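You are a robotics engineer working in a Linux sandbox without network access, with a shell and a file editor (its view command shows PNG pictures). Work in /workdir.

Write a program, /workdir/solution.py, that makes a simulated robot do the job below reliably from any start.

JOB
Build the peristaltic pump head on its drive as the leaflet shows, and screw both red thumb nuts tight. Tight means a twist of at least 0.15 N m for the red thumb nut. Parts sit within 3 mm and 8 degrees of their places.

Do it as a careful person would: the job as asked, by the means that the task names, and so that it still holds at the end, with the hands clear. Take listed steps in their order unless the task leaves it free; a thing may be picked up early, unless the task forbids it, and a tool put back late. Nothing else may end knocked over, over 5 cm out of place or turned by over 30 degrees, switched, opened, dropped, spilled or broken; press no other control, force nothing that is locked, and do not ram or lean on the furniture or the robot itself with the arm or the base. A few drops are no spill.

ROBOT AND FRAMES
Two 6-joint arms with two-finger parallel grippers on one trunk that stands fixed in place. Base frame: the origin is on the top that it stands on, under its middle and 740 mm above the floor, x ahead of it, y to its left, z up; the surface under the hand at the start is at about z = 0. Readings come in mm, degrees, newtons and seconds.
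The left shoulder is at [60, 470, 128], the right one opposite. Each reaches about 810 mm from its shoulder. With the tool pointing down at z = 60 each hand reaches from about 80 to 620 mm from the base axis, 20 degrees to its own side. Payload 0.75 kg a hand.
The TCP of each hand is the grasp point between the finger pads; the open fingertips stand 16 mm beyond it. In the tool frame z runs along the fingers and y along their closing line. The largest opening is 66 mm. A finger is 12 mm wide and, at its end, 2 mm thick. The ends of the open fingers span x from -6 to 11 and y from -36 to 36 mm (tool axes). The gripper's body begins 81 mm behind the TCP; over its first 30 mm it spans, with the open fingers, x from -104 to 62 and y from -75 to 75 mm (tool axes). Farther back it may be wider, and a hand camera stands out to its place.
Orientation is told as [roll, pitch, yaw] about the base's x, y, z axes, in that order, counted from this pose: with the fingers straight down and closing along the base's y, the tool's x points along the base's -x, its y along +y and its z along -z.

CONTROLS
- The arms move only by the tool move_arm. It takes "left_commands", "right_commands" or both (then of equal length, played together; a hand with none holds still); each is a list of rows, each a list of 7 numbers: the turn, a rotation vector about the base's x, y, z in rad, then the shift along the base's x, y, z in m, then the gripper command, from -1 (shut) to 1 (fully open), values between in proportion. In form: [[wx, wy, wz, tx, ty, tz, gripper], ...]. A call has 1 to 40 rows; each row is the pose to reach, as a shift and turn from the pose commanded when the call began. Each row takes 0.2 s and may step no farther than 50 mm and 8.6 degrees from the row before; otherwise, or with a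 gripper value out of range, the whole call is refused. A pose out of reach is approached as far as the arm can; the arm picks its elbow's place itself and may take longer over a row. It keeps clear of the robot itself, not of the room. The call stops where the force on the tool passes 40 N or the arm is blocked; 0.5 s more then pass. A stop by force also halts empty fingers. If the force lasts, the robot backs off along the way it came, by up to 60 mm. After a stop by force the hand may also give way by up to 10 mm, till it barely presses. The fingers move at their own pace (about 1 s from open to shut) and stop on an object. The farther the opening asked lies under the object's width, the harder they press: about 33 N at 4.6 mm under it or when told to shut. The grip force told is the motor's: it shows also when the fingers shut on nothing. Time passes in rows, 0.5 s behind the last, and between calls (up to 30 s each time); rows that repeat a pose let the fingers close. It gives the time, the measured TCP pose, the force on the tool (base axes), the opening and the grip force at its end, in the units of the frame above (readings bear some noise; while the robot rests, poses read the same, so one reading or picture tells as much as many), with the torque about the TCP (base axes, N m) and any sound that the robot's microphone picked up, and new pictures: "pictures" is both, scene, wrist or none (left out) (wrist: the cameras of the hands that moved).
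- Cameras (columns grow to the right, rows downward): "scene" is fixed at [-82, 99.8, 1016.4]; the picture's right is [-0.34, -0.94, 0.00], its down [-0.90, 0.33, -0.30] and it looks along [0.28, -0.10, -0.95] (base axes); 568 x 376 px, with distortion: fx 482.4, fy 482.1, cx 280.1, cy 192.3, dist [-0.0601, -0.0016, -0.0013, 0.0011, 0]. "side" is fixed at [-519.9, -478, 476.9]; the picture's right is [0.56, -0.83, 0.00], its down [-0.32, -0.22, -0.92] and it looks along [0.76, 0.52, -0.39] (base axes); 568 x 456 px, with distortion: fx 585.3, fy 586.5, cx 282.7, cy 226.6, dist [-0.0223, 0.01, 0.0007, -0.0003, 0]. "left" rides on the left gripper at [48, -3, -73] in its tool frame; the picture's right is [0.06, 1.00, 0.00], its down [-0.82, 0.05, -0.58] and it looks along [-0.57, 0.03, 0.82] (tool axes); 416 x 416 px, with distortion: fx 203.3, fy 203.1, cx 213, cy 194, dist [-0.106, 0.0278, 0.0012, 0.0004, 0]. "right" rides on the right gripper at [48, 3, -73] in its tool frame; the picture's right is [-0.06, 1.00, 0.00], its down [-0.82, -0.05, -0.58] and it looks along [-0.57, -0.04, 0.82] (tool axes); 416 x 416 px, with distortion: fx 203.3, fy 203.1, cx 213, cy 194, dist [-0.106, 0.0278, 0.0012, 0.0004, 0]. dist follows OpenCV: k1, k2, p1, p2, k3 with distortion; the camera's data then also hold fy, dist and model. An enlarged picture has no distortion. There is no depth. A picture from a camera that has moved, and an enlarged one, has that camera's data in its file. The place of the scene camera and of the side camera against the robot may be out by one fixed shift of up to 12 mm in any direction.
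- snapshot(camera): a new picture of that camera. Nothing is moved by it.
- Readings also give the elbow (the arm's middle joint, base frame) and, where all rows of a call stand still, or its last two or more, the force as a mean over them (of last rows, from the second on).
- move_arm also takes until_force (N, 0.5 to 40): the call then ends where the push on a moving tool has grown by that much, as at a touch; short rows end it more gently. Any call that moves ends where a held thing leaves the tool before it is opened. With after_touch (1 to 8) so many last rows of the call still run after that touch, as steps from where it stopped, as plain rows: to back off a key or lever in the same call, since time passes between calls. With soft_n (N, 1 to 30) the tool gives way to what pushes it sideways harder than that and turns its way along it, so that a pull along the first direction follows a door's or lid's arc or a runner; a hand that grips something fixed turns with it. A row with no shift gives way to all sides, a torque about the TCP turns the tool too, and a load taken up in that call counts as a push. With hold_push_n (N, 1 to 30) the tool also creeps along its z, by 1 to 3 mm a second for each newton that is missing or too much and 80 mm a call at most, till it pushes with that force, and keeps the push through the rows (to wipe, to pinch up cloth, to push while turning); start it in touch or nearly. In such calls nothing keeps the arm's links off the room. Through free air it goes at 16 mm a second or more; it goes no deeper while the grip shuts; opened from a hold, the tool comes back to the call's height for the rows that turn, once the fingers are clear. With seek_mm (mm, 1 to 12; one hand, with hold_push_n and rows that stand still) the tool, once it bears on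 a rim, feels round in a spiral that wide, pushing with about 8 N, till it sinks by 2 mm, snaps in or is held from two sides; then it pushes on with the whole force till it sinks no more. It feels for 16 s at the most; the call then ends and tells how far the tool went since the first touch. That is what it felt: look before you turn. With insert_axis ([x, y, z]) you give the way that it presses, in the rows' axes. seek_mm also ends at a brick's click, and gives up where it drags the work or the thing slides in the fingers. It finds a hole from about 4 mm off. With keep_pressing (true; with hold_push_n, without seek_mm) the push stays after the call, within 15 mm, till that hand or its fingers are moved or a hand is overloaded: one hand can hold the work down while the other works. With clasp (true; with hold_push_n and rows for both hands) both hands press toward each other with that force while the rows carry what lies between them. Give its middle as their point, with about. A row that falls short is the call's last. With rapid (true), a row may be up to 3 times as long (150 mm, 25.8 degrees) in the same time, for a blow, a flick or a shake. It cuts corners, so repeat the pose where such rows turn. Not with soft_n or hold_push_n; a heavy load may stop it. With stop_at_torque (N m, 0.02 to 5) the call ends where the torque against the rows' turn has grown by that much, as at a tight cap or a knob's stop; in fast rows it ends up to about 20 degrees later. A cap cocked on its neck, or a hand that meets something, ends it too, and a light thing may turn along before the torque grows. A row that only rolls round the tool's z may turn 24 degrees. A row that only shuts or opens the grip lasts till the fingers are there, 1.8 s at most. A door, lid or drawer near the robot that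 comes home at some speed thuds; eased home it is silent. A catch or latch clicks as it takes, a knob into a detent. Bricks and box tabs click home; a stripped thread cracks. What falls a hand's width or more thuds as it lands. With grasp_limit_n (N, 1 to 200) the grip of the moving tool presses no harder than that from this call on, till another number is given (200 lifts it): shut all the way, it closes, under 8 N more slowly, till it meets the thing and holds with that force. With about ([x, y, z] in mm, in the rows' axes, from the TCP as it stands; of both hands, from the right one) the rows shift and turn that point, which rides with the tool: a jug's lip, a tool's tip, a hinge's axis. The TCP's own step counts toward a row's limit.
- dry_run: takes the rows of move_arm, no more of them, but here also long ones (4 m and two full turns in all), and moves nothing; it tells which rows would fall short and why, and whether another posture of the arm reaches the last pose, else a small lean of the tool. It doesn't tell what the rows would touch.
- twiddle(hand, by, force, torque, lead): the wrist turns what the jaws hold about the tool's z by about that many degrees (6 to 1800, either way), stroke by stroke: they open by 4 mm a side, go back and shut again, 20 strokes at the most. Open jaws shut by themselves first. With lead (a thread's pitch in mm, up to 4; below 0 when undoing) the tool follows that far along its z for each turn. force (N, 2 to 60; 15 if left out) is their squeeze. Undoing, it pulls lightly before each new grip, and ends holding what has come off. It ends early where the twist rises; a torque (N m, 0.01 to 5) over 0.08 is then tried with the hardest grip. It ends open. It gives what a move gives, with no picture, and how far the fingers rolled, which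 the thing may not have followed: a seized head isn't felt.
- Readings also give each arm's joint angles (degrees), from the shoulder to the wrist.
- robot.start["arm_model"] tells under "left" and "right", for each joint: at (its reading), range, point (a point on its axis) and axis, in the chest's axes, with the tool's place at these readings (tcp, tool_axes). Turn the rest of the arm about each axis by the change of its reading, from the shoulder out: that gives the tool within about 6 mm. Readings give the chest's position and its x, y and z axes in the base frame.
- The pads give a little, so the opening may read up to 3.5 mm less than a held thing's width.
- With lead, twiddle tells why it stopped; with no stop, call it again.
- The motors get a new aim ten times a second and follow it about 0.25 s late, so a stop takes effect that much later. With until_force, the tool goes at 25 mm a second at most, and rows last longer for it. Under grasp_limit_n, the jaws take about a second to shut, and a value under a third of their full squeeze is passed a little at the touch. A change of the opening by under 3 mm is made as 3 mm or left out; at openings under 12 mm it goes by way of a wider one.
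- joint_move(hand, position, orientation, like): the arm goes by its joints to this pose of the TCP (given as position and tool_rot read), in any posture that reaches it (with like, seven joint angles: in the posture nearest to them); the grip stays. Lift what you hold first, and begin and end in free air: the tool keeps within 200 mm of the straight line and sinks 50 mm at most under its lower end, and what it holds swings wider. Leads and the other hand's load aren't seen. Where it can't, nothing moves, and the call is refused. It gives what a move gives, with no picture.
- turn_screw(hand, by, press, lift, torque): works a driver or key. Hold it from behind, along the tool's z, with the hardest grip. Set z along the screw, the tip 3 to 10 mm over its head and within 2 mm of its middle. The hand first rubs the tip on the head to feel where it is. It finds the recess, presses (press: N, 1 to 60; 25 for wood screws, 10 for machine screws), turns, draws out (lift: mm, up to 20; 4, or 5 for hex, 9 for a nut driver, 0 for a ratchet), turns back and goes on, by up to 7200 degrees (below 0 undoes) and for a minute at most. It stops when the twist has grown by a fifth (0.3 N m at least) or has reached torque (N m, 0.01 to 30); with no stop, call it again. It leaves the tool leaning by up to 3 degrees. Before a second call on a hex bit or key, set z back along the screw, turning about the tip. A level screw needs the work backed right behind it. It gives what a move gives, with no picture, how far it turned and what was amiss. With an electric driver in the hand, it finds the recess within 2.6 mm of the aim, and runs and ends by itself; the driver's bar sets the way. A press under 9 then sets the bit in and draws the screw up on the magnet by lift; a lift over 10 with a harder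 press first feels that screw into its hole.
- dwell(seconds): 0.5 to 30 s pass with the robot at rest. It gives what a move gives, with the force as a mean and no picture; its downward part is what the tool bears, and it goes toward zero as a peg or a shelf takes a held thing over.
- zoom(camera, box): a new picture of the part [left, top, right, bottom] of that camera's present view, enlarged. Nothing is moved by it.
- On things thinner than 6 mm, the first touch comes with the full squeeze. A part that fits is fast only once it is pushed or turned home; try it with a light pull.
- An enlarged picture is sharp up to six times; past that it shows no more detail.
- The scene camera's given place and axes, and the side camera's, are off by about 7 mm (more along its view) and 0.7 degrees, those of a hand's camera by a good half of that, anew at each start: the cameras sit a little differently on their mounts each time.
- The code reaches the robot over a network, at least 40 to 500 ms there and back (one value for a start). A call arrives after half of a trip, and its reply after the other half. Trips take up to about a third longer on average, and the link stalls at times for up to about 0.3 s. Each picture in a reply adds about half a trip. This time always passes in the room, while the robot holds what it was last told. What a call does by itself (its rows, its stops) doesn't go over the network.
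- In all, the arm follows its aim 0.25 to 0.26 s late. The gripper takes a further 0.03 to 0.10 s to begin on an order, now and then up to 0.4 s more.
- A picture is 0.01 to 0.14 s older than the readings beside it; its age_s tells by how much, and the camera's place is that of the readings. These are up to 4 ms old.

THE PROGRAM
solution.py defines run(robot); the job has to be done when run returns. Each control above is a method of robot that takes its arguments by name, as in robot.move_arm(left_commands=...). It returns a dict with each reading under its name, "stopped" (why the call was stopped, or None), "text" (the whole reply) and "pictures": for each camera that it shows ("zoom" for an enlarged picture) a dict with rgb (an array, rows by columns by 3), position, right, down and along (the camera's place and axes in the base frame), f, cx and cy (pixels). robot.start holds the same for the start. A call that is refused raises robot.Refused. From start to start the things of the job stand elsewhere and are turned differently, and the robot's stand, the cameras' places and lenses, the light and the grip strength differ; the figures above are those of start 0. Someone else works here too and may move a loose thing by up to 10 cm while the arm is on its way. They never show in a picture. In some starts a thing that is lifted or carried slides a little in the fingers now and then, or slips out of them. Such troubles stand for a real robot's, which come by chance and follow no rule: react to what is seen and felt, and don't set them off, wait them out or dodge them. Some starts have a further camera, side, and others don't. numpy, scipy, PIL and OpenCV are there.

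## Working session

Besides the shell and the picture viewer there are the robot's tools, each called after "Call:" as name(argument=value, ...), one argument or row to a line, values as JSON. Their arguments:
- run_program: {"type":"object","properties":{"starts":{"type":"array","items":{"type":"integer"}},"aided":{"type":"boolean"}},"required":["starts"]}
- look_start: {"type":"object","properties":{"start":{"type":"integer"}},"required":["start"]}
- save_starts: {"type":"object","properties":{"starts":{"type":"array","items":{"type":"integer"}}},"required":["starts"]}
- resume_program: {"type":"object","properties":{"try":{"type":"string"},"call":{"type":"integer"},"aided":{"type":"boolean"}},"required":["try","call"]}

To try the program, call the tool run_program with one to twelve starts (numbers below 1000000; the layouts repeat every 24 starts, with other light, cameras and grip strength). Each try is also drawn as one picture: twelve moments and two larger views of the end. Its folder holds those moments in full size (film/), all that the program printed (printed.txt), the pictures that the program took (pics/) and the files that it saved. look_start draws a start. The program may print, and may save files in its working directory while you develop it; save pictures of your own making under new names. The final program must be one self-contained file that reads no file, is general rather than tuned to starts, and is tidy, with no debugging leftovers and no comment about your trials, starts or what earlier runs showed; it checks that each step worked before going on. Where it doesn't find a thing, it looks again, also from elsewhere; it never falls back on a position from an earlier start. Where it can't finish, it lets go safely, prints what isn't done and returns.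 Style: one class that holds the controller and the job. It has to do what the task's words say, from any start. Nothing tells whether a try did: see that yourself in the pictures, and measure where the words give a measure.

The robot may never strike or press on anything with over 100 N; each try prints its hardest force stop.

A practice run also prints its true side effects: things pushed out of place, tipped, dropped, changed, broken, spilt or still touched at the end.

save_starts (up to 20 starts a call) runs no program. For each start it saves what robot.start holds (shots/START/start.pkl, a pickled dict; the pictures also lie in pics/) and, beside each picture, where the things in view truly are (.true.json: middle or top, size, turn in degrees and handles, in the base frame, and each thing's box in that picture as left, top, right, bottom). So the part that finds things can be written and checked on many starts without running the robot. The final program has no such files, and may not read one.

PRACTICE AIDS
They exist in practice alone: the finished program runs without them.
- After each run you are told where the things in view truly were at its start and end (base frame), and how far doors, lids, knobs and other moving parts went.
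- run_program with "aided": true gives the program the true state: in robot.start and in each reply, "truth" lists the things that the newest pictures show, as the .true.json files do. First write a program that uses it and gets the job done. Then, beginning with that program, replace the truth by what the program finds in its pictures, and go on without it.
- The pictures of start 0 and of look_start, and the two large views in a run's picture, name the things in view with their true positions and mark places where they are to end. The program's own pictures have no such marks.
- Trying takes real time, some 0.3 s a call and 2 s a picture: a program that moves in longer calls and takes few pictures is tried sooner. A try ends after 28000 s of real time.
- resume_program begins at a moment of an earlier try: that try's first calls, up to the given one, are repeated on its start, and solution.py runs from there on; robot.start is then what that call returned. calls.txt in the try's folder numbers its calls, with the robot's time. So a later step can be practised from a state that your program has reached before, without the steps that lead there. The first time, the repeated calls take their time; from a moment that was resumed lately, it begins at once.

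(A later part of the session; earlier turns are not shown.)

```bash
cd /workdir && sed -n 590,1062p solution.py
```

```text
def new_arm(name, start):
    model = start["arm_model"][name]
    chest = frame(np.array(start["chest axes"], float).T, start["chest position"])
    moving = [i for i, (low, high) in enumerate(model["range"]) if high > low]
    points = carry(chest, np.array(model["point"])[moving])
    tool = chest @ frame(Rotation.from_matrix(np.array(model["tool_axes"]).T).as_matrix(), model["tcp"])
    shoulder, elbow, wrist = points[1], points[2], points[4]
    arm = SimpleNamespace(
        name=name, side=np.sign(shoulder[1]), moving=moving, rest=np.radians(model["at"])[moving], points=points,
        axes=unit(np.array(model["axis"])[moving] @ chest[:3, :3].T), tool=tool, shoulder=shoulder,
        upper=np.linalg.norm(elbow - shoulder), fore=np.linalg.norm(wrist - elbow),
        hand=np.linalg.norm(tool[:3, 3] - wrist), errors=np.zeros(len(ARM_SPREAD)), asked=FULL_OPENING, load=None,
        guard=new_thing("guard", frame(None, shoulder * [1, 1, 0])), chance=np.random.default_rng(0),
        barred=[])                # poses of the tool that have come to nothing since a part was last taken
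    take_readings(arm, start)
    arm.handed = np.sign(arm.axes[5] @ tool[:3, 2])
    arm.lead = np.minimum(*give(arm, arm.joints))
    arm.mount = inverse(arm.read) @ view_of(start["pictures"][name]).pose
    arm.lens = view_of(start["pictures"][name])
    return arm


def take_readings(arm, reply):
    rot = Rotation.from_euler("xyz", reply[arm.name + "_tool_rot"], degrees=True).as_matrix() @ DOWN
    arm.read = frame(rot, reply[arm.name + "_position"])
    arm.joints = solve(arm, arm.read, np.radians(reply[arm.name + "_joint angles"])[arm.moving])
    arm.opening = reply[arm.name + "_gripper_width"]
    arm.force = np.array(reply[arm.name + "_ft_force"], float)
    arm.twist = reply[arm.name + "_moment"][2]


def forward(arm, joints):
    """The tool's pose at these joint angles, and how it moves with each of them."""
    chain, points, axes = np.eye(4), [], []
    for point, axis, angle in zip(arm.points, arm.axes, joints - arm.rest):
        points.append(chain[:3, :3] @ point + chain[:3, 3])
        axes.append(chain[:3, :3] @ axis)
        rot = turn(axis * angle)
        chain = chain @ frame(rot, point - rot @ point)
    pose = chain @ arm.tool
    return pose, np.vstack([np.cross(axes, pose[:3, 3] - np.array(points)).T, np.transpose(axes)])


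def solve(arm, pose, joints):
    """The joint angles near the given ones that put the tool at a pose."""
    lengths = np.array([1, 1, 1, 200, 200, 200.0])
    for _ in range(12):
        now, slope = forward(arm, joints)
        miss, slope = gap(now, pose) * lengths, slope * lengths[:, None]
        if np.abs(miss).max() < 0.01:
            break
        joints = joints + np.clip(np.linalg.solve(slope.T @ slope + 25 * np.eye(6), slope.T @ miss), -0.3, 0.3)
    return joints


def roll_of(arm):
    """The wrist's roll in degrees, which grows as the hand turns clockwise."""
    return arm.handed * np.degrees(arm.joints[5])


def rolled(arm, joints, degrees):
    return np.append(joints[:5], arm.handed * np.radians(degrees))


def foot_error(arm, errors):
    rot = turn([errors[9], errors[10], 0.0])
    return frame(rot, arm.shoulder - rot @ arm.shoulder + errors[6:9])


def true_pose(arm, joints=None, errors=None):
    """Where the tool really is at these joint readings."""
    joints = arm.joints if joints is None else joints
    errors = arm.errors if errors is None else errors
    return foot_error(arm, errors) @ forward(arm, joints + errors[:6])[0]


def joints_along(arm, poses):
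    """What the joints will read along a path of true poses."""
    joints, stations = arm.joints + arm.errors[:6], []
    for pose in poses:
        joints = solve(arm, inverse(foot_error(arm, arm.errors)) @ pose, joints)
        stations.append(joints - arm.errors[:6])
    return stations


def give(arm, joints):
    """How far each joint sags past its aim, and how far the aim has to run ahead before the joint follows."""
    reach = np.hypot(*(carry(forward(arm, joints)[0], [0, 0, -arm.hand]) - arm.shoulder)[:2])
    return np.radians([[0.0, 0.00316 * reach - 0.15, 0.37, 0.0, 0.0, 0.0],
                       [0.13, 0.26 + 0.00192 * reach, 0.35, 0.1, 0.16, 0.19]])


def commands(arm, stations):
    """The commanded poses that take the joints through stations, from the present one on; the last aim; and
    where friction will let the joints come to rest."""
    lead, last, resting = arm.lead, arm.joints, arm.joints
    before = last + lead - give(arm, last)[0]
    poses = [forward(arm, before)[0]]
    for joints in stations:
        (sag, play), moves = give(arm, joints), np.abs(joints - last) > 1e-7
        lead, last = np.where(moves, np.clip(lead + 8 * (joints - last), -play, play), lead), joints
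        aim, resting = last + lead - sag, np.clip(resting, last + lead - play, last + lead + play)
        shift, spin = np.split(gap(poses[-1], forward(arm, aim)[0]), 2)
        steps = [np.linalg.norm(shift) / 44, np.linalg.norm(spin) / 0.135] if moves[:5].any() else []
        count = 1 + int(max([*steps, abs(aim - before)[5] / (0.135 if steps else 0.4)]))
        poses += [forward(arm, between)[0] for between in np.linspace(before, aim, count + 1)[1:]]
        before = aim
    return poses, last + lead, resting


def rows_of(poses, opening):
    """The rows that lead from the first of some commanded poses through the others."""
    grip, rows, last = float(np.clip(2 * opening / FULL_OPENING - 1, -1, 1)), [], np.zeros(3)
    for pose in poses[1:]:
        shift, spin = np.split(gap(poses[0], pose), 2)
        last = min(spin, spin - 2 * np.pi * unit(spin), key=lambda way: np.linalg.norm(way - last))
        rows.append([*last.tolist(), *(shift / 1000).tolist(), grip])
    return rows


def trimmed(arm, miss, point):
    """Joint readings that take up a small miss at a point of the tool, sparing the joints that stick most."""
    pose, slope = forward(arm, arm.joints + arm.errors[:6])
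    slope[:3] += np.cross(slope[3:].T, pose[:3, :3] @ point).T
    weights = 1 / np.array([0.25, 0.25, 1.0, 0.01, 0.01, 0.007])
    slope, stiffness = slope * weights[:, None], np.diag(np.radians([2, 0.5, 1, 2, 2, 2]) ** -2.0)
    return arm.joints + np.linalg.solve(slope.T @ slope + stiffness, slope.T @ (miss * weights))


def posture(arm, pose):
    """How the arm stands, elbow up, with its tool at a pose (mm and degrees)."""
    shoulder = arm.shoulder + arm.errors[6:9]
    wrist = pose[:3, 3] - arm.hand * pose[:3, 2]
    reach = wrist - shoulder
    span, heading = np.linalg.norm(reach), np.arctan2(reach[1], reach[0])
    across = np.array([-np.sin(heading), np.cos(heading), 0.0])
    raised = np.arccos(np.clip((arm.upper ** 2 + span ** 2 - arm.fore ** 2) / (2 * arm.upper * span), -1, 1))
    elbow = shoulder + turn(-raised * across) @ reach * arm.upper / span
    forearm = unit(wrist - elbow)
    hinge = unit(cross(forearm, pose[:3, 2]))
    return SimpleNamespace(
        shoulder=shoulder, elbow=elbow, wrist=wrist, span=span, heading=np.degrees(heading),
        bend=np.degrees(np.arccos(np.clip(forearm @ pose[:3, 2], -1, 1))),
        twist=np.degrees(np.arccos(np.clip(hinge @ across, -1, 1))),
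        roll=np.degrees(np.arctan2(hinge @ pose[:3, 0], hinge @ pose[:3, 1])))


def strain(arm, pose):
    """How awkward a pose is for an arm: 0 is easy, and infinite is out of its reach."""
    stand = posture(arm, pose)
    spare = arm.upper + arm.fore - stand.span
    if spare < 12 or stand.span < 130 or abs(stand.heading) > 172 or not 15 < stand.bend < 119 or stand.twist > 75 \
            or abs(stand.roll) > 158:
        return np.inf
    return (max(0.0, 45 - spare) / 12) ** 2 + (max(0.0, abs(stand.roll) - 100) / 40) ** 2 + (stand.twist / 45) ** 2


def tool_pose(position, yaw, swing=(0.0, 0.0, 0.0)):
    return frame(turn(swing) @ about_z(yaw) @ DOWN, position)


def heading_of(tool):
    return yaw_of(tool[:3, :3] @ DOWN)


def glide(arm, start, goal, pace=30.0):
    """Poses along a straight line; the hand turns whichever way its wrist allows."""
    ends = []
    for pose in (start, goal):
        swing, stand = swing_between(-UP, pose[:3, 2]), posture(arm, pose)
        yaw = yaw_of(turn(-swing) @ pose[:3, :3] @ DOWN)
        heading = wrap(stand.heading + 90 * arm.side) - 90 * arm.side
        ends.append(np.concatenate([pose[:3, 3], swing, [heading - stand.roll + wrap(yaw - heading + stand.roll)]]))
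    change = ends[1] - ends[0]
    count = max(np.linalg.norm(change[:3]) / pace, (np.degrees(np.linalg.norm(change[3:6])) + abs(change[6])) / 7)
    count = max(1, int(np.ceil(count)))
    return [tool_pose(at[:3], at[6], at[3:6]) for at in (ends[0] + change * (i + 1) / count for i in range(count))]


def finger_shape(opening):
    """The outline of the two fingers as the hand's camera sees it, in the tool's frame."""
    shape, sight = new_shape(), np.array([-4.0, 0.0, 9.0])
    for side in (1, -1):
        near, far, root, outer, flank = ((x, side * (opening / 2 + y), z) for x, y, z in (
            (8.8, -0.05, 16), (-1.0, -0.15, 15.8), (-21.2, 5.55, -40), (8.8, 1.75, 16), (11.6, 7.85, 2)))
        for start, end, out, pitch in ((near, far, (0, -side, 0), 1.0), (far, root, (0, -side, 0), 2.0),
                                       (outer, flank, (1, 0, 0), 1.0)):
            step = unit(np.subtract(end, start))
            add_line(shape, start + step, end - step, out + sight, out - sight, DARK, pitch=pitch)
    return shape


def finger_solids(opening, side):
    """One finger, from its root to its tip, in the tool's frame."""
    levels = [(-75, -24, 24, 5, 28), (-50, -29, 30, 5, 28), (-37, -22, 22, 4, 26), (-14, -12, 15, 1, 15),
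              (4, -6, 11.3, 0, 7), (FINGERTIP, -3, 9, 0, 2)]
    sizes = [(x0, x1, *sorted((side * (opening / 2 + y0), side * (opening / 2 + y1)))) for _, x0, x1, y0, y1 in levels]
    return [solid("box", levels[i][0], levels[i + 1][0], sizes[i], sizes[i + 1]) for i in range(len(levels) - 1)]


HAND_BODY = skin([solid("box", -96, -75, (-20, 20, -76, 76)), solid("box", -102, -96, (-36, 32, -76, 76)),
                  solid("box", -86, -75, (42, 63, -10, 10), (52, 55, -10, 10)),
                  solid("box", -96, -95, (48, 52, -10, 10)),
                  solid("box", -121, -99, (-116, -39, -22, 22), (-105, -98, -22, 22)),
                  solid("box", -141, -121, (-80, -39, -22, 22), (-116, -39, -22, 22)),
                  solid("cone", -215, -135, (0, 0, 42))], 11.0)


@lru_cache(maxsize=None)
def hand_shape(opening):
    """The fingers as screens, and the hand's skin with the room that each of its points needs."""
    fingers = [finger_solids(opening, side) for side in (1, -1)]
    points = np.vstack([skin(finger[3:], 3.5) for finger in fingers] + [skin(finger[:3], 10.0) for finger in fingers]
                       + [HAND_BODY])
    return SimpleNamespace(fingers=[body(*finger) for finger in fingers], skin=points,
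                           room=np.interp(-points[:, 2], [-5, 20, 80], [0.0, 1.0, 5.0]))


def camera_mount(arm, view):
    """The camera's pose on the hand, from where a picture shows the fingers; None if they aren't made out."""
    shape = finger_shape(view.opening)
    view = SimpleNamespace(**{**vars(view), "pose": arm.mount, "screens": []})
    points, _, out, _, _ = outline(shape, arm.mount[:3, 3])
    points, out = points[points[:, 2] > -5], out[points[:, 2] > -5]
    shifts = np.stack(np.meshgrid(*[np.arange(-12.0, 13)] * 3), axis=-1).reshape(-1, 1, 3)
    light = np.log(cv2.GaussianBlur(view.rgb.mean(2), (0, 0), 1.5) + 15)
    beside, within = (sampled(light, project(view, points + step * unit(out) + shifts)) for step in (1.5, -1.5))
    guess = frame(None, shifts[np.minimum(beside - within, 0.6).mean(1).argmax(), 0])
    fit = fit_shape(shape, guess, view, (2.0, 1.0, 0.6), (8, 8, 8, 0.6, 0.6, 0.6))
    return inverse(fit.pose) @ arm.mount if fit.share > 0.7 and fit.count > 50 else None


def calibrate(arms, sightings):
    """Set the arms' errors so that all sightings of the drive agree, and give the drive's pose."""
    def unpacked(values):
        errors = {arm.name: part * ARM_SPREAD for arm, part in zip(arms, values[3:].reshape(len(arms), -1))}
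        return frame(about_z(values[2]), (values[0], values[1], 0.0)), errors

    def residuals(values):
        drive, errors = unpacked(values)
        return np.concatenate([values[3:]] + [
            gap(drive, true_pose(seen.arm, seen.joints, errors[seen.arm.name]) @ seen.in_tool) / seen.spread
            for seen in sightings])

    last = true_pose(sightings[-1].arm, sightings[-1].joints) @ sightings[-1].in_tool
    start = np.concatenate([last[:2, 3], [yaw_of(last)]] + [arm.errors / ARM_SPREAD for arm in arms])
    drive, errors = unpacked(least_squares(residuals, start, loss="soft_l1", f_scale=2.0).x)
    for arm in arms:
        arm.errors = errors[arm.name]
    return drive


def sighting(view, fit):
    spread = np.hypot(fit.error, [0.4, 0.4, 0.4, 0.25, 0.25, 0.25])
    return SimpleNamespace(arm=view.arm, joints=view.joints, in_tool=inverse(view.tool) @ fit.pose,
                           spread=np.concatenate([spread[:3], np.radians(spread[3:])]))


def placed(view):
    """A hand camera's view, put where the arm's calibration says it was taken."""
    view.tool = true_pose(view.arm, view.joints)
    view.pose = view.tool @ view.arm.mount
    view.screens = [(finger, view.tool, 0.6) for finger in hand_shape(round(view.opening)).fingers]
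    return view


# ---------------------------------------------------------------- finding things

CELL = 4.0
GROUND = np.stack(np.meshgrid(np.arange(-440, 680, CELL), np.arange(-640, 640, CELL), indexing="ij"), axis=-1)
COLOUR = {"rotor": "blue", "plate": "blue", "roller": "light", "nut": "red"}
# The patch that a thing of each colour makes: its height, and its least and greatest size (square mm).
PATCHES = {"blue": (14, 600, 6000), "light": (10, 130, 600), "red": (8, 90, 650), "brass": (3, 50, 900)}
# How a part may lie if it isn't upright: its tilt, and the step in which the tilt's direction is tried (degrees).
LIES = {"rotor": ((25, 60), (105, 45), (180, 360)), "plate": ((20, 60),), "roller": ((90, 30),),
        "nut": ((90, 30), (180, 360))}
SURE, LIKELY = 0.72, 0.5          # shares of an outline that must show in the pictures
AROUND = np.array([(0, 0, 0), (1, 0, 0), (-1, 0, 0), (0, 1, 0), (0, -1, 0)])


def chroma(view):
    """Red against green, blue against green, and brightness, as logarithms."""
    red, green, blue = cv2.split(np.log(cv2.GaussianBlur(view.rgb, (0, 0), 0.8) + 6))
    return np.dstack([red - green, blue - green, green])


def table_colour(view):
    values = chroma(view).reshape(-1, 3)
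    values = values[(values[:, 2] > 4.2) & (np.abs(values[:, 1]) < 0.25)]
    return np.median(values[values[:, 0] < np.percentile(values[:, 0], 10) + 0.08], axis=0)


def colours(view):
    """Masks of the colours that tell the things from the table and from each other."""
    if view.masks is None:
        red, blue, light = cv2.split(chroma(view) - view.arm.table.astype(np.float32))
        table = (red < 0.11) & (np.abs(blue) < 0.13) & (light > -1.0)
        if table.mean() > 0.03:
            light -= np.median(light[table])
        view.masks = {"table": table & (light > -0.7), "blue": (blue - 0.5 * red > 0.38) & (light > -1.3),
                      "red": (red > 0.55) & (blue > -0.35), "brass": (blue < -0.36) & (red > 0.25),
                      "light": (red >= 0.11) & (red < 0.45) & (np.abs(blue) < 0.25) & (light > -0.45),
                      "dark": (light < -0.65) & (blue < 0.3) & (red < 0.55)}
    return view.masks


def bright_spots(view, level):
    """Where something of a roller's size is brighter than what lies round it: on grey, its colour doesn't tell."""
    scale = view.focal[0] / (view.pose[2, 3] - level)
    disc = cv2.getStructuringElement(cv2.MORPH_ELLIPSE, (int(22 * scale),) * 2)
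    rise = np.minimum(cv2.morphologyEx(chroma(view)[..., 2], cv2.MORPH_TOPHAT, disc), 0.3) * colours(view)["light"]
    rise = cv2.GaussianBlur(rise, (0, 0), 4 * scale)
    rows, columns = np.nonzero((rise > 0.08) & (rise == cv2.dilate(rise, np.ones((int(8 * scale),) * 2))))
    return list(zip(columns, rows))


def blobs(view, colour, floor=0.0):
    """The middles of those patches of a colour that have the size of a thing, the most steeply seen first."""
    level, least, most = np.add(PATCHES[colour], (floor, 0, 0))
    if colour == "light" and floor:
        return bright_spots(view, level)
    mask = cv2.morphologyEx(colours(view)[colour].astype(np.uint8), cv2.MORPH_CLOSE, np.ones((3, 3)))
    _, _, stats, centres = cv2.connectedComponentsWithStats(mask)
    found = []
    for area, centre in zip(stats[1:, cv2.CC_STAT_AREA], centres[1:]):
        way, right, down = rays(view, centre + [(0, 0), (1, 0), (0, 1)])
        size = area * np.linalg.norm(cross(right - way, down - way)) * ((view.pose[2, 3] - level) / way[2]) ** 2
        if area >= 12 and way[2] < -0.6 and least < size < most:
            found.append((way[2], tuple(centre)))
    return [centre for _, centre in sorted(found)]


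def chart(views, colour, level, screens):
    """A map of a level plane: 1 where the views show this colour, -1 where another, 0 where none sees it."""
    points = np.dstack([GROUND, np.full(GROUND.shape[:2], level)])
    votes, weights = 0.0, 1e-3
    for view in views:
        clear = np.ones(view.rgb.shape[:2], np.float32)
        for shape, pose, _ in [*screens, *view.screens]:
            corners = carry(pose, shape.skin)
            corners = corners[(corners - view.pose[:3, 3]) @ view.pose[:3, 2] > 5]
            if len(corners):
                cv2.fillConvexPoly(clear, cv2.convexHull(project(view, corners).astype(np.int32)), 0)
        pixels = project(view, points)
        weight = sampled(clear, pixels) * np.maximum(unit(view.pose[:3, 3] - points)[..., 2] - 0.45, 0) ** 2
        votes = votes + weight * sampled(2 * colours(view)[colour].astype(np.float32) - 1, pixels)
        weights = weights + weight
    return (votes / weights).astype(np.float32)


def best_match(ground, stencil, radius):
    """The pose at which a map agrees best with a stencil (weights as a function of x and y), and how well."""
    steps = np.arange(-(radius // CELL), radius // CELL + 1) * CELL
    cells = np.stack(np.meshgrid(steps, steps, [0.0], indexing="ij"), axis=-1)[:, :, 0]
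    best = (-1.0, None)
    for yaw in range(0, 360, 3):
        weights = stencil(cells @ about_z(yaw)).astype(np.float32)
        scores = cv2.filter2D(ground, -1, weights / np.abs(weights).sum(), borderType=cv2.BORDER_CONSTANT)
        cell = np.unravel_index(scores.argmax(), scores.shape)
        if scores[cell] > best[0]:
            best = (float(scores[cell]), frame(about_z(yaw), (*GROUND[cell], 0.0)))
    return best


def leaflet_stencil(points):
    """Bare table before the leaflet's front edge and beside its corners, and none behind the edge."""
    aside, behind = np.abs(points[..., 0]) - 210, points[..., 1] + 96
    return ((aside < 0) * ((-24 < behind) & (behind < 0)) - 1.0 * ((aside < 0) & (0 < behind) & (behind < 24))
            + 4.0 * ((4 < aside) & (aside < 40) & (-8 < behind) & (behind < 20)))


def cassette_stencil(points):
    outside = distance(SHAPES["cassette"].solids, points + [0, 0, 25])
    return 1.5 * (outside < -0.5) - 1.0 * ((9 < outside) & (outside < 16))


def rest_stencil(points):
    outside = distance(SHAPES["rest"].solids, points + [0, 0, 1])
    return 1.0 * ((5 < outside) & (outside < 16)) - 0.8 * (outside < -0.5)


def merit(fit):
    """By how many the edge samples that show outnumber those that don't."""
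    return fit.count * (2 - 1 / fit.share) if fit.count else -np.inf


def filled(view, kind, pose, colour=None):
    """The share of a thing's silhouette that has its own colour, or the one given."""
    shape, inside = SHAPES[kind].rough or SHAPES[kind], np.zeros(view.rgb.shape[:2], np.uint8)
    cv2.fillConvexPoly(inside, cv2.convexHull(np.round(project(view, carry(pose, shape.skin))).astype(np.int32)), 1)
    inside = cv2.erode(inside, np.ones((3, 3))) > 0
    masks = colours(view)
    return masks[colour or COLOUR[kind]][inside].sum() / (inside.sum() - 0.7 * masks["dark"][inside].sum() + 1)


def best_fit(kind, guesses, view, reach, spread, screens=()):
    """The best of the fits from several guesses; a disc's pins or holes are tried all round."""
    shape, distinct = SHAPES[kind], []
    fits = [fit_shape(shape, guess, view, (reach, (reach + 2.6) / 2, 2.6), spread, screens) for guess in guesses]
    for fit in sorted(fits, key=merit, reverse=True):
        if len(distinct) < 3 and all(np.linalg.norm(gap(fit.pose, other.pose)[3:]) > 0.15 for other in distinct):
            distinct.append(fit)
    if kind in ("rotor", "plate"):
        spun = [fit_shape(shape, fit.pose @ frame(about_z(yaw)), view, (1.6,), spread, screens)
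                for fit in distinct for yaw in range(-45, 45, 6)]
        distinct = sorted(spun, key=merit)[-3:]
    return max((fit_shape(shape, fit.pose, view, (2.0, 1.0, 0.6), spread, screens) for fit in distinct), key=merit)


def fit_near(shape, guess, view, reaches, spread, screens=()):
    """A fit that is tried again from all round the guess unless it is a good one."""
    fit = fit_shape(shape, guess, view, reaches, spread, screens)
    if fit.share > 0.64:
        return fit
    return max((fit_shape(shape, frame(None, shift) @ guess, view, ladder, spread, screens)
                for shift in 0.6 * reaches[0] * AROUND for ladder in (reaches, reaches[1:])), key=merit)


def fit_held(part, view):
    """A held part's pose in the tool's frame; it may have slid or tipped between the pads."""
    kind = "held roller" if part.kind == "roller" else part.kind
    fit = fit_shape(SHAPES[kind], part.in_tool, view, (4, 2, 1, 0.6), (3, 0.5, 2, 1, 3, 3))
    if fit.share > 0.8:
        return fit
    pads = frame(None, (0, 0, 10))
    guesses = [pads @ frame(turn([0, tip, 0]), (x, 0, z)) @ inverse(pads) @ part.in_tool
               for x, z in ((0, 0), (0, 4), (4, 0), (-4, 0)) for tip in (0.0, 0.08, -0.08, 0.22, -0.22)]
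    other = best_fit(kind, guesses, view, 3.0, (4, 0.5, 4, 1, 6, 4))
    return other if merit(other) > merit(fit) + 15 else fit


def either_way_up(fit, view, screens):
    """The better of a nut's fit and the fit with its neck at the other end."""
    guess = upended(SHAPES["nut"], fit.pose) @ frame(None, -NUT_NECK * UP)
    return max(fit, fit_shape(SHAPES["nut"], guess, view, (2, 1, 0.6), (3, 3, 3, 1.5, 1.5, 3), screens), key=merit)


def fit_drive(kind, view, pixel, height):
    """The drive's pose, given the pixel of a point on its shaft."""
    x, y, _ = on_level(view, [pixel], height)[0]
    guesses = [frame(about_z(yaw), (x, y, 0.0)) for yaw in range(0, 360, 15)]
    return best_fit(kind, guesses, view, 12.0, (5, 5, 12, 4, 4, 10))


def recognise(view, kinds, pixel, screens, floor):
    """The part of one of some kinds that a picture shows at a pixel, however it lies; None if there is none."""
    def resting(kind, rot):
        shape = SHAPES[kind]
        height = ((shape.middle - shape.skin) @ rot[2]).max() + max(floor, 12 if kind == "plate" else 0)
        return frame(rot, on_level(view, [pixel], height)[0] - rot @ shape.middle)

    best = None
    for askew in (False, True):
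        for kind in kinds:
            rots = [turn(np.radians(tilt) * about_z(heading)[0]) for tilt, step in LIES[kind]
                    for heading in range(0, 360, step)] if askew else [np.eye(3)]
            guesses = [pose for pose in (resting(kind, rot) for rot in rots) if filled(view, kind, pose) > 0.45]
            if guesses:
                spread = (6, 6, 10 if kind == "plate" else 4, *((10, 10) if askew else (1.5, 1.5)), 10)
                fit = best_fit(kind, guesses, view, SHAPES[kind].radius / 5 + 2, spread, screens)
                fit.kind, fit.merit = kind, merit(fit) * (0.8 if askew else 1.0)
                if fit.share > LIKELY and fit.count >= 40 and filled(view, kind, fit.pose) > 0.6 \
                        and (not best or fit.merit > best.merit):
                    best = fit
        if best and best.share > (SURE if len(kinds) == 1 else 0.92):
            break
    return best


# ---------------------------------------------------------------- planning grips and routes
```

```bash
cd /workdir && sed -n 1062,1560p solution.py
```

```text
def grip_table(point, depth, across, width, play, yaws, leans, cost=0.0):
    """Ways to hold a part: this point of it lies between the pads, depth above the fingertips."""
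    grips = []
    for lean in leans:
        for yaw in yaws:
            rot = about_z(yaw) @ turn([0.0, np.radians(lean), 0.0]) @ DOWN
            grips.append(SimpleNamespace(
                tool=frame(rot, point - rot @ [across, 0.0, FINGERTIP - depth]), yaw=yaw, lean=lean,
                style=(width, depth, lean), width=width, opening=min(FULL_OPENING, width + 2 * play),
                square=not lean and across < 1, cost=cost + (min(abs(lean), 50) / 15) ** 1.5))
    return grips


ALL_ROUND, LEANS = range(0, 360, 15), (0, 15, -15, 30, -30, 45, -45)
SLIGHT_LEANS = (4, -4, 7, -7)
GRIPS = {
    "rotor": (grip_table((0, 0, 20), 7, 2.0, 21.0, 6, range(45, 360, 90), [0])
              + grip_table((0, 0, 3), 2, 2.5, 58.0, 4, ALL_ROUND, (*LEANS, 60, -60), 4.0)),
    "roller": (grip_table((0, 0, 12), 7, 2.5, 16.0, 6, ALL_ROUND, LEANS)
               + grip_table((0, 0, 13), 6, 2.5, 16.0, 5, ALL_ROUND, SLIGHT_LEANS, 4.0)
               + grip_table((0, 0, 12), 6, 6.0, 16.0, 5, ALL_ROUND, LEANS[:5], 3.0)
               + grip_table((0, 0, 9.5), 1.0, 3.0, 16.0, 6, ALL_ROUND, (45, -45), 2.0)
               + grip_table((0, 0, 9.5), 4.0, 3.0, 16.0, 6, (0, 180), (90, -90))),
    "plate": grip_table((0, 0, 5), 4, 2.5, 58.0, 4, ALL_ROUND, LEANS[:5]),
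    "cassette": grip_table((0, 62, 16), 9, 2.5, 24.0, 7, (90, 270), LEANS[:5]),
    "nut": (grip_table((0, 0, 9.5), 6, 0.5, 20.4, 6, ALL_ROUND, LEANS)
            + grip_table((0, 0, 10.5), 5, 1.5, 20.4, 5, ALL_ROUND, SLIGHT_LEANS, 4.0)
            + grip_table((0, 0, 9.5), 5, 6.0, 20.4, 5, ALL_ROUND, LEANS, 3.0)
            + grip_table((0, 0, 9.0), 2.0, 3.0, 20.4, 6, ALL_ROUND, (45, -45), 2.0)
            + grip_table((0, 0, 6.5), 2.0, 3.0, 20.4, 6, ALL_ROUND, (135, -135))
            + grip_table((0, 0, 9.0), 5.0, 3.0, 20.4, 6, (0, 180), (90, -90))),
}
SYMMETRY = {"rotor": 90, "roller": 15, "plate": 90, "cassette": 360, "nut": 15}
STANDOFF, WIDE_BERTH, TRAVEL_HEIGHT = 45.0, 22.0, 190.0
EASY, DETOUR = 14.0, 5.0          # costs: the most for a way that is taken at once, and that of a change of grip


def backed_off(tool, length):
    return tool @ frame(None, (0, 0, -length))


def raised(pose, height):
    return frame(pose[:3, :3], pose[:3, 3] + height * UP)


def levelled(pose, height):
    """A pose that is set level about the point at some height on its axis."""
    return frame(about_z(yaw_of(pose)), carry(pose, [0, 0, height]) - height * UP)


def apart(pose, other):
    """How far (mm) two poses of the tool are from each other; a degree counts for about a millimetre."""
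    return np.linalg.norm(gap(pose, other) * [1, 1, 1, 60, 60, 60])


def room(arm, tool, opening, things, load=None, floor=0.0):
    """How far (mm) the hand, what it holds and the forearm stay from the table and the things."""
    hand, stand = hand_shape(round(opening)), posture(arm, tool)
    points = [carry(tool, hand.skin), np.linspace(stand.elbow, stand.wrist, 12)]
    needs = [hand.room, np.full(12, 40.0)]
    if load:
        points.append(carry(tool @ load.in_tool, load.shape.skin))
        needs.append(np.zeros(len(load.shape.skin)))
    points, needs = np.vstack(points), np.concatenate(needs)
    least = min(WIDE_BERTH + 20, (points[:, 2] - floor - needs).min())
    for thing in things:
        near = ((points - middle_of(thing)) ** 2).sum(1) < (thing.shape.radius + thing.doubt + least + needs) ** 2
        if near.any():
            clear = distance(thing.shape.solids, carry(inverse(thing.pose), points[near]))
            least = min(least, (clear - needs[near]).min() - thing.doubt)
    return least


def hold_cost(arm, part, pose, tool, opening, things, putting=False):
    """What speaks against taking a part that lies at a pose, or against putting it there."""
    if tool[2, 2] > -0.45:
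        return np.inf
    stations = [raised(tool, 1.4 * way) if putting else backed_off(tool, way) for way in (0, STANDOFF / 3, STANDOFF)]
    cost = max(strain(arm, station) for station in stations)
    if cost == np.inf or any(apart(tool, bar) < 12 for bar in arm.barred):
        return np.inf
    floor = lowest(part.shape, pose)
    least = min(room(arm, station, opening, things, floor=floor if floor < 4 else 0.0) for station in stations)
    if least < (0.5 if putting else -3.5):
        return np.inf
    cost += 12 / (least + 0.5) if least > 0.5 else 30 - 8 * least
    return cost + max(0.0, 6 - room(arm, tool, opening, [arm.guard], floor=-50)) / 1.5


def best_put(arm, part, in_tool, opening, places, things):
    """The easiest way to put a held part at one of some places, each given with the cost of going on from there."""
    best, grip = SimpleNamespace(cost=np.inf), inverse(in_tool)
    for onward, place in sorted(places, key=lambda pair: pair[0]):
        for spin in range(0, 360, SYMMETRY[part.kind]) if onward + 1 < best.cost else []:
            pose = place @ frame(about_z(spin))
            cost = onward + hold_cost(arm, part, pose, pose @ grip, opening, things, True)
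            if cost < best.cost:
                best = SimpleNamespace(cost=cost, pose=pose, place=place)
    return best


def best_transfer(arms, part, places, things, square=False):
    """The best way in which one hand can take a part and put it at one of some places; its cost may be infinite."""
    styles, best = {}, SimpleNamespace(cost=np.inf)
    for grip in GRIPS[part.kind]:
        if grip.square or not square:
            styles.setdefault((grip.style, grip.yaw % SYMMETRY[part.kind]), []).append(grip)
    ends = [part.pose, upended(part.shape, part.pose)] if part.kind == "roller" and is_lying(part.pose) else [part.pose]
    onward = min([cost for cost, _ in places], default=np.inf)
    for grips, arm, pose in product(sorted(styles.values(), key=lambda grips: grips[0].cost), arms, ends):
        if grips[0].cost + onward < best.cost:
            cost, grip = min(((grip.cost + hold_cost(arm, part, pose, pose @ grip.tool, grip.opening, things), grip)
                              for grip in grips), key=lambda pair: pair[0])
            if cost + onward < best.cost:
                cost += best_put(arm, part, inverse(grip.tool), grip.opening, places, things).cost
                if cost < best.cost:
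                    best = SimpleNamespace(arm=arm, grip=grip, pose=pose, cost=cost)
    return best


def sweep(arm, opening, things):
    """The least and the greatest roll (degrees) through which the wrist can turn freely where it is."""
    def room_at(roll):
        return room(arm, true_pose(arm, rolled(arm, arm.joints, roll)), opening, things)

    ends, needed = [], min(10.0, room_at(roll_of(arm)) - 1)
    for step in (-10, 10):
        roll = roll_of(arm)
        while (roll + step) / step < 16 and room_at(roll + step) > needed:
            roll += step
        ends.append(roll)
    return ends


def free_spots(table, radius, arms, things):
    """Bare and roomy places on the table: some that both hands reach, and some for each hand alone."""
    bare = (table > 0.4).astype(np.uint8)
    border = cv2.convexHull(cv2.findNonZero(cv2.erode(bare, np.ones((7, 7)))))
    whole = cv2.fillConvexPoly(np.zeros_like(bare), border, 1)
    clear, inside = (cv2.distanceTransform(mask, cv2.DIST_L2, 5)[::3, ::3] * CELL for mask in (bare, whole))
    points = np.pad(GROUND[::3, ::3][(clear > radius + 6) & (inside > 120)], ((0, 0), (0, 1)))
    low, high = (np.min([distance(thing.shape.solids, carry(inverse(thing.pose), points + height * UP)) - thing.doubt
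                         for thing in things if height < thing.shape.middle[2] * 2], axis=0) for height in (3, 60))
    roomy, spots = np.minimum(low - radius, 40) + 0.4 * np.minimum(high, 130) - 0.03 * np.abs(points[:, 1]), []
    for group, count, easy in ((arms, 8, 530), (arms[:1], 11, 380), (arms[1:], 14, 380)):
        reach = np.max([np.linalg.norm((points - arm.shoulder)[:, :2], axis=1) for arm in group], axis=0)
        for index in np.argsort(np.maximum(reach - easy, 0) - roomy):
            if len(spots) == count:
                break
            if low[index] > radius + 12 and all(np.linalg.norm(points[index] - spot) > 35 for spot in spots):
                spots.append(points[index])
    return spots


def lying_at(shape, rot, spot):
    """The pose of a thing that rests on the table with its middle over a spot."""
    return frame(rot, spot - rot @ shape.middle * [1, 1, 0] - lowest(shape, frame(rot)) * UP)


def open_ground(arm):
    return np.array([220.0, 200.0 * arm.side])


def within_reach(arm, position, yaw):
    """Easy poses with the fingers down, as near as may be to the one asked for."""
    easy = np.append(open_ground(arm), position[2])
    for share in np.linspace(0, 1, 21):
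        for change in (0, 30, -30, 60, -60, 90, -90, 135, -135, 180):
            pose = tool_pose(position + share * (easy - position), yaw + change)
            if strain(arm, pose) < 3:
                yield pose


def route(arm, goal, opening, things, roundabout):
    """A path to a pose that gives everything a wide berth, except as it begins and ends; None if there is none.

    The plainest ways are tried first, unless a roundabout one is asked for.
    """
    start, chance, things = true_pose(arm), arm.chance, [*things, arm.guard]
    ends = [(pose[:3, 3], room(arm, pose, opening, things, arm.load)) for pose in (start, goal)]
    if room(arm, goal, opening, things[:-1], arm.load) < -1:
        return None

    def leg(first, last):
        least = np.inf
        for pose in glide(arm, first, last, 12.0):
            free = room(arm, pose, opening, things, arm.load)
            need = min([berth] + [at_end - 1.5 + 0.15 * np.linalg.norm(pose[:3, 3] - end) for end, at_end in ends])
            if free < need or (strain(arm, pose) == np.inf and np.linalg.norm(pose[:3, 3] - ends[0][0]) > 30):
                return None
            least = min(least, free)
        return glide(arm, first, last, float(np.clip(1.2 * least, 12, 36)))

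    def onward(pose, scatter):
        """A stop higher up, or at random one that lies aside and toward the arm's open ground."""
        rise, inward, upright = scatter * chance.random(3)
        stop = raised(pose, max(TRAVEL_HEIGHT - pose[2, 3], 0.0) * (1 - rise))
        stop[:2, 3] += inward ** 2 * (open_ground(arm) - stop[:2, 3])
        return nudged(stop, scatter * chance.normal(size=6) * [35, 35, 15, 0.1, 0.1, 0.3]
                      + np.append(np.zeros(3), upright * swing_between(pose[:3, 2], -UP)))

    def shortest(stops):
        if len(stops) < 2:
            return []
        return next(poses + shortest(stops[i:]) for i in range(len(stops) - 1, 0, -1)
                    for poses in [leg(stops[0], stops[i]) or (i == 1 and glide(arm, *stops[:2], 12.0))] if poses)

    trees = [[start]], [[goal]]       # rows of stops that lead away from either end
    for attempt in range(800):
        berth = WIDE_BERTH if attempt < 300 else WIDE_BERTH / 2
        tree, other = trees[attempt % 2], trees[1 - attempt % 2]
        branch = tree[chance.integers(len(tree))]
        branch = branch + [onward(branch[-1], 1.0 if roundabout else min(attempt // 2 / 12, 1.0))]
        if leg(*branch[-2:]):
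            tree.append(branch)
            for link in other[:-3:-1]:
                if leg(branch[-1], link[-1]):
                    return shortest(link + branch[::-1] if attempt % 2 else branch + link[::-1])
    return None


# ---------------------------------------------------------------- the controller and the job

ORDER = ["rotor", "roller", "roller", "roller", "roller", "plate", "cassette", "nut", "nut"]
# Where each part goes: rollers and plate on the rotor, the others on the drive.
SEATS = {"rotor": [(0, 0, COLLAR)], "roller": [(*pin, ROTOR_DISC) for pin in PINS], "plate": [(0, 0, ROTOR_HUB)],
         "cassette": [(0, 0, DECK)], "nut": [(0, 0, COLLAR + ROTOR_HUB + 8), (*STUD, DECK + 26)]}
# The heights above its seat at which a part meets the pins or the shaft that it goes on, and its holes.
ENTRIES = {"rotor": (46.5, 23.0), "roller": (26.0,), "plate": (21.0, 6.5), "cassette": (36.5, 14.0)}
HOLES = {"plate": PINS, "cassette": (STUD, *DOWELS)}
# Where a hand goes to look the table over: x, y to its own side, and the way that its camera faces.
LOOKOUTS = [(130, 280, -90), (170, 70, -90), (240, 100, 0), (200, 0, -45), (230, 260, 0), (120, 180, 170),
            (200, 150, 90), (60, 200, -130), (330, 330, 20), (0, 260, 150)]
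TOPS = (SLAB, DECK, COLLAR + ROTOR_DISC, DECK + 26, COLLAR + ROTOR_HUB + 8)       # on which a part may fall
PITCH = 1.0                       # of the threads (mm)
TIGHT = 0.15                      # the least twist of a tight nut (N m)


def holes_of(part):
    """Where the mouths of a held part's holes are, in the tool's frame."""
    return carry(part.in_tool, [(*hole, 0.0) for hole in HOLES.get(part.kind, [(0, 0)])])


def places_of(base, seats):
    """Where seats on a base are, as places from which a part has no farther to go."""
    return [(0.0, base.pose @ seat) for seat in seats]


def entry_of(kind, seat):
    """The height above its seat at which a part first meets what it goes on."""
    return (STUD_TOP if seat[1, 3] else SHAFT_TOP) - seat[2, 3] if kind == "nut" else ENTRIES[kind][0]


def is_tight(twists):
    """Whether a nut that has borne these twists is tight: the nearer they are to the least, the more it takes."""
    return any(np.sum(np.greater(twists, TIGHT + margin)) >= count
               for margin, count in ((0.08, 2), (0.05, 6), (0.03, 12), (0.01, 20)))


class PumpBuilder:
    def __init__(self, robot):
        self.robot = robot
        self.arms = [new_arm(name, robot.start) for name in ("right", "left")]
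        self.mast = new_thing("mast", np.eye(4), 15.0)
        self.feet = [new_thing("arm foot", arm.guard.pose, 3.0) for arm in self.arms]
        self.drive = new_thing("drive", np.eye(4))
        self.things, self.mounted, self.last_seen = [self.mast, *self.feet], [], {}
        self.table = None           # a map of where the table is bare
        self.at_work = None         # the arm that isn't parked
        self.released = None        # a part that has left the hand and hasn't been looked for since
        self.phantoms = []          # places at which a part was looked for in vain
        self.done, self.bumps = 0, 0

    def others(self, *spared):
        return [thing for thing in self.things if not any(thing is one for one in spared)]

    def loose(self, *kinds):
        return [thing for thing in self.things if thing.loose and thing.kind in kinds]

    def wanted(self, colour):
        return [kind for kind in COLOUR if COLOUR[kind] == colour and kind in ORDER[self.done:]]

    def is_mounted(self, kind, pose):
        """Whether a part seen at this pose is one that has been fitted already."""
        middle = carry(pose, SHAPES[kind].middle)
        return any(part.kind == kind and np.linalg.norm((middle_of(part) - middle)[:2]) < 9 for part in self.mounted)

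    def note(self, kind, pose):
        part = new_thing(kind, pose, 5.0, True)
        part.strikes = 2 * sum(np.linalg.norm(middle_of(part) - place) < 20 for place in self.phantoms)
        self.things.append(part)

    def forget(self, part):
        self.things, self.last_seen[part.kind] = self.others(part), middle_of(part)

    def screens(self, *spared):
        return [(thing.shape, thing.pose, min(thing.doubt, 4.0) + 0.4) for thing in self.others(*spared)
                if thing.kind != "rest"]

    # -------- moving

    def heard(self, reply):
        for arm in self.arms:
            take_readings(arm, reply)
        return reply

    def steer(self, arm, stations, opening=None, hold=1, **options):
        """Take the joints through stations, the last of which is held for some rows more; tell why it stopped."""
        if opening is not None:
            arm.asked = opening
        poses, aim, resting = commands(arm, stations)
        poses += poses[-1:] * hold
        stopped = None
        while len(poses) > 1 and not stopped:
            rows, poses = rows_of(poses[:37], arm.asked), poses[36:]
            reply = self.heard(self.robot.move_arm(**{arm.name + "_commands": rows}, **options))
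            stopped = reply["stopped"]
            if "out of reach" in reply["text"]:
                break
        most = give(arm, arm.joints)[1] + 0.005
        arm.lead = np.zeros(6) if stopped else np.clip(aim - 0.3 * resting - 0.7 * arm.joints, -most, most)
        if arm.load and not arm.asked and arm.opening < arm.load.width - 5:
            self.released = self.let_go(arm, 10.0)
            raise RuntimeError("the %s has slipped out of the hand" % self.released.kind)
        return stopped

    def slide(self, arm, goal, pace=10.0, **options):
        return self.steer(arm, joints_along(arm, glide(arm, true_pose(arm), goal, pace)), **options)

    def set_jaws(self, arm, opening):
        self.steer(arm, [arm.joints], opening, hold=0)

    def settle(self, arm, goal, slack, points=((0.0, 0.0, FINGERTIP),)):
        """Edge up to a pose till some points of the tool are within slack (mm) of their places, sideways."""
        for _ in range(6):
            now = true_pose(arm)
            shifts, spin = carry(goal, points) - carry(now, points), gap(now, goal)[3:]
            aside = np.linalg.norm(shifts[:, :2], axis=1).max()
            if aside < slack and abs(shifts[0, 2]) < 2 and np.linalg.norm(spin) < 0.016:
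                break
            if np.abs(shifts).max() > 5 or np.linalg.norm(spin) > 0.04:
                stopped = self.slide(arm, goal, 8.0)
            else:
                stopped = self.steer(arm, [trimmed(arm, np.append(shifts.mean(0), spin), np.mean(points, axis=0))])
            if stopped or (arm.force[2] > 16 and true_pose(arm)[2, 3] > goal[2, 3] + 1):
                break

    def press_on(self, arm, goal, force):
        """Move gently to a pose, unless something is in the way; tell by how much the hand stays above it."""
        above = true_pose(arm)[2, 3] - goal[2, 3]
        for _ in range(4):
            before, stopped = above, self.slide(arm, goal, 4.0, until_force=force)
            above = true_pose(arm)[2, 3] - goal[2, 3]
            if above < 1.2 or (stopped and before - above < 1.0):
                break
        return above

    def roll(self, arm, degrees, sink=0.0, **options):
        """Turn the wrist to a roll; the hand may sink a little meanwhile, or rise beforehand."""
        joints = trimmed(arm, np.array([0, 0, -sink, 0, 0, 0]), np.zeros(3))
        first = [joints] * (4 if sink < 0 else bool(sink))
        return self.steer(arm, first + [rolled(arm, joints, degrees)], hold=0, **options)

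    def may_go(self, arm, poses):
        """Whether the robot would follow these poses, which it doesn't where it might meet itself."""
        rows = rows_of(commands(arm, joints_along(arm, poses))[0], arm.asked)
        reply = self.robot.dry_run(**{arm.name + "_commands": rows[::1 + len(rows) // 40]})
        return not any(key.endswith("fall short") for key in reply)

    def travel(self, arm, goal, opening=None, slack=30.0):
        """Go through the open to within some slack (mm) of a pose, once the other arm is out of the way."""
        if self.at_work and self.at_work is not arm:
            self.park(self.at_work)
        self.at_work = arm
        opening = arm.asked if arm.load or opening is None else opening
        for attempt in range(6):
            path = route(arm, goal, max(opening, arm.opening), self.things, attempt > 0)
            if path is None:
                raise RuntimeError("no free way for the %s hand" % arm.name)
            stretch = [pose for pose in path if apart(pose, goal) > 25]
            if not stretch or self.may_go(arm, stretch):
                break
        if self.steer(arm, joints_along(arm, path), opening, hold=2):
            self.bumps += 1
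            raise (RuntimeError if self.bumps < 4 else LookupError)("the %s hand was stopped on its way" % arm.name)
        if apart(true_pose(arm), goal) > slack:
            raise RuntimeError("the %s hand has fallen short of its goal" % arm.name)

    def approach(self, arm, tool, stop, opening=None):
        """Travel to a stop short of a pose at which to take or put a part; bar that pose if the way fails."""
        arm.barred.append(tool)
        self.travel(arm, stop, opening)
        arm.barred.pop()

    def park(self, arm):
        self.travel(arm, tool_pose([200, 360 * arm.side, 300], -45 * arm.side), FULL_OPENING)
        self.at_work = None

    def go_over(self, arm, point, height, yaw):
        """Go, fingers down, to the free place nearest to the one above a point."""
        for pose in within_reach(arm, np.array([point[0], point[1], height], float), yaw):
            if room(arm, pose, FULL_OPENING, [*self.things, arm.guard], arm.load) > WIDE_BERTH:
                return self.travel(arm, pose, FULL_OPENING, np.inf)
        raise RuntimeError("no free place to look from")

    def face(self, point, height):
        """Bring the nearer hand's camera to bear on a point, and give that arm."""
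        arm = min(self.arms, key=lambda arm: np.linalg.norm(arm.shoulder - point))
        outward = unit((point - arm.shoulder) * [1, 1, 0])
        yaw = np.degrees(np.arctan2(outward[1], outward[0]))
        self.go_over(arm, point - 0.3 * height * outward, point[2] + height, yaw)
        return arm

    # -------- looking

    def seen_by(self, arm, picture):
        view = view_of(picture)
        view.arm, view.joints, view.opening = arm, arm.joints, arm.opening
        placed(view)
        if arm.load:
            view.screens.append((arm.load.shape, view.tool @ arm.load.in_tool, 1.0))
        return view

    def look(self, arm):
        return self.seen_by(arm, self.robot.snapshot(camera=arm.name)["pictures"][arm.name])

    def zoom(self, arm, point, radius):
        """An enlarged picture of what lies within a radius of a point."""
        lens, size = arm.lens, arm.lens.rgb.shape[0]
        lens.pose = true_pose(arm) @ arm.mount
        ring = project(lens, point + radius * np.vstack([lens.pose[:3, :2].T, -lens.pose[:3, :2].T]))
        half = float(np.clip(np.ptp(ring, axis=0).max() / 2, size / 12, size / 2))
        x, y = np.clip((ring.min(0) + ring.max(0)) / 2, half, size - half).tolist()
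        reply = self.robot.zoom(camera=arm.name, box=[x - half, y - half, x + half, y + half])
        return self.seen_by(arm, reply["pictures"]["zoom"])

    def place_camera(self, arm):
        """Find out how the camera sits on the hand; tell whether that worked."""
        mount = camera_mount(arm, self.zoom(arm, carry(true_pose(arm), [0, 0, 8]), 50))
        if mount is not None:
            arm.mount = mount
        return mount is not None

    def sight_drive(self, arm, wide):
        """A sighting of the drive, if the arm's wide view shows its collar or what sits on that."""
        colour, height = ("blue", COLLAR + ROTOR_PIN / 2) if self.mounted else ("brass", COLLAR)
        for pixel in blobs(wide, colour, DECK)[:3]:
            fit = fit_drive(self.drive.kind, wide, pixel, height)
            if fit.share > LIKELY:
                view = self.zoom(arm, carry(fit.pose, [0, 14, DECK]), 105)
                fit = fit_shape(self.drive.shape, fit.pose, view, (3, 2, 1, 0.6), (3, 3, 4, 3, 3, 3))
                if fit.share > LIKELY:
                    return sighting(view, fit)
        return None

    def survey(self):
        """Look the table over with both hands, and learn from the drive how the arms differ from their readings."""
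        for arm in self.arms:
            self.park(arm)
        views, sightings = [], []
        for arm in self.arms:
            known, found = False, None
            for number, (x, y, yaw) in enumerate(LOOKOUTS):
                if number >= 2 and found:
                    break
                self.go_over(arm, (x, y * arm.side), 300, yaw * arm.side)
                known = known or self.place_camera(arm)
                views.append(self.look(arm))
                if number == 0:
                    arm.table = table_colour(views[-1])
                elif known:
                    found = self.sight_drive(arm, views[-1])
            if not found:
                raise RuntimeError("the %s hand doesn't find the drive" % arm.name)
            sightings.append(found)
            self.things = [*self.others(self.drive), self.drive]
            self.drive.pose = calibrate(self.arms, sightings)
            for height, yaw in ((215, -10), (190, -150)):
                self.go_over(arm, middle_of(self.drive), height, yaw * arm.side)
                view = self.zoom(arm, carry(self.drive.pose, [0, 14, DECK]), 105)
                fit = fit_near(self.drive.shape, self.drive.pose, view, (16, 8, 4, 2, 1, 0.6), (12, 12, 8, 4, 4, 5))
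                if fit.share > LIKELY:
                    sightings.append(sighting(view, fit))
                    self.drive.pose = calibrate(self.arms, sightings)
        self.map_table([placed(view) for view in views])

    def map_table(self, views):
        for view in views:
            self.refresh(self.mast, view, 6.0)
        for arm in self.arms:
            arm.guard.pose[:2, 3] = arm.shoulder[:2] + arm.errors[6:8]
        self.table = chart(views, "table", 0.0, self.screens())
        for kind, stencil, radius, least, doubt in (("leaflet", leaflet_stencil, 290, LIKELY, 10.0),
                                                    ("rest", rest_stencil, 112, SURE, 6.0)):
            agreement, pose = best_match(self.table, stencil, radius)
            if agreement > least:
                self.things.append(new_thing(kind, pose, doubt))
        self.take_stock(views)
```

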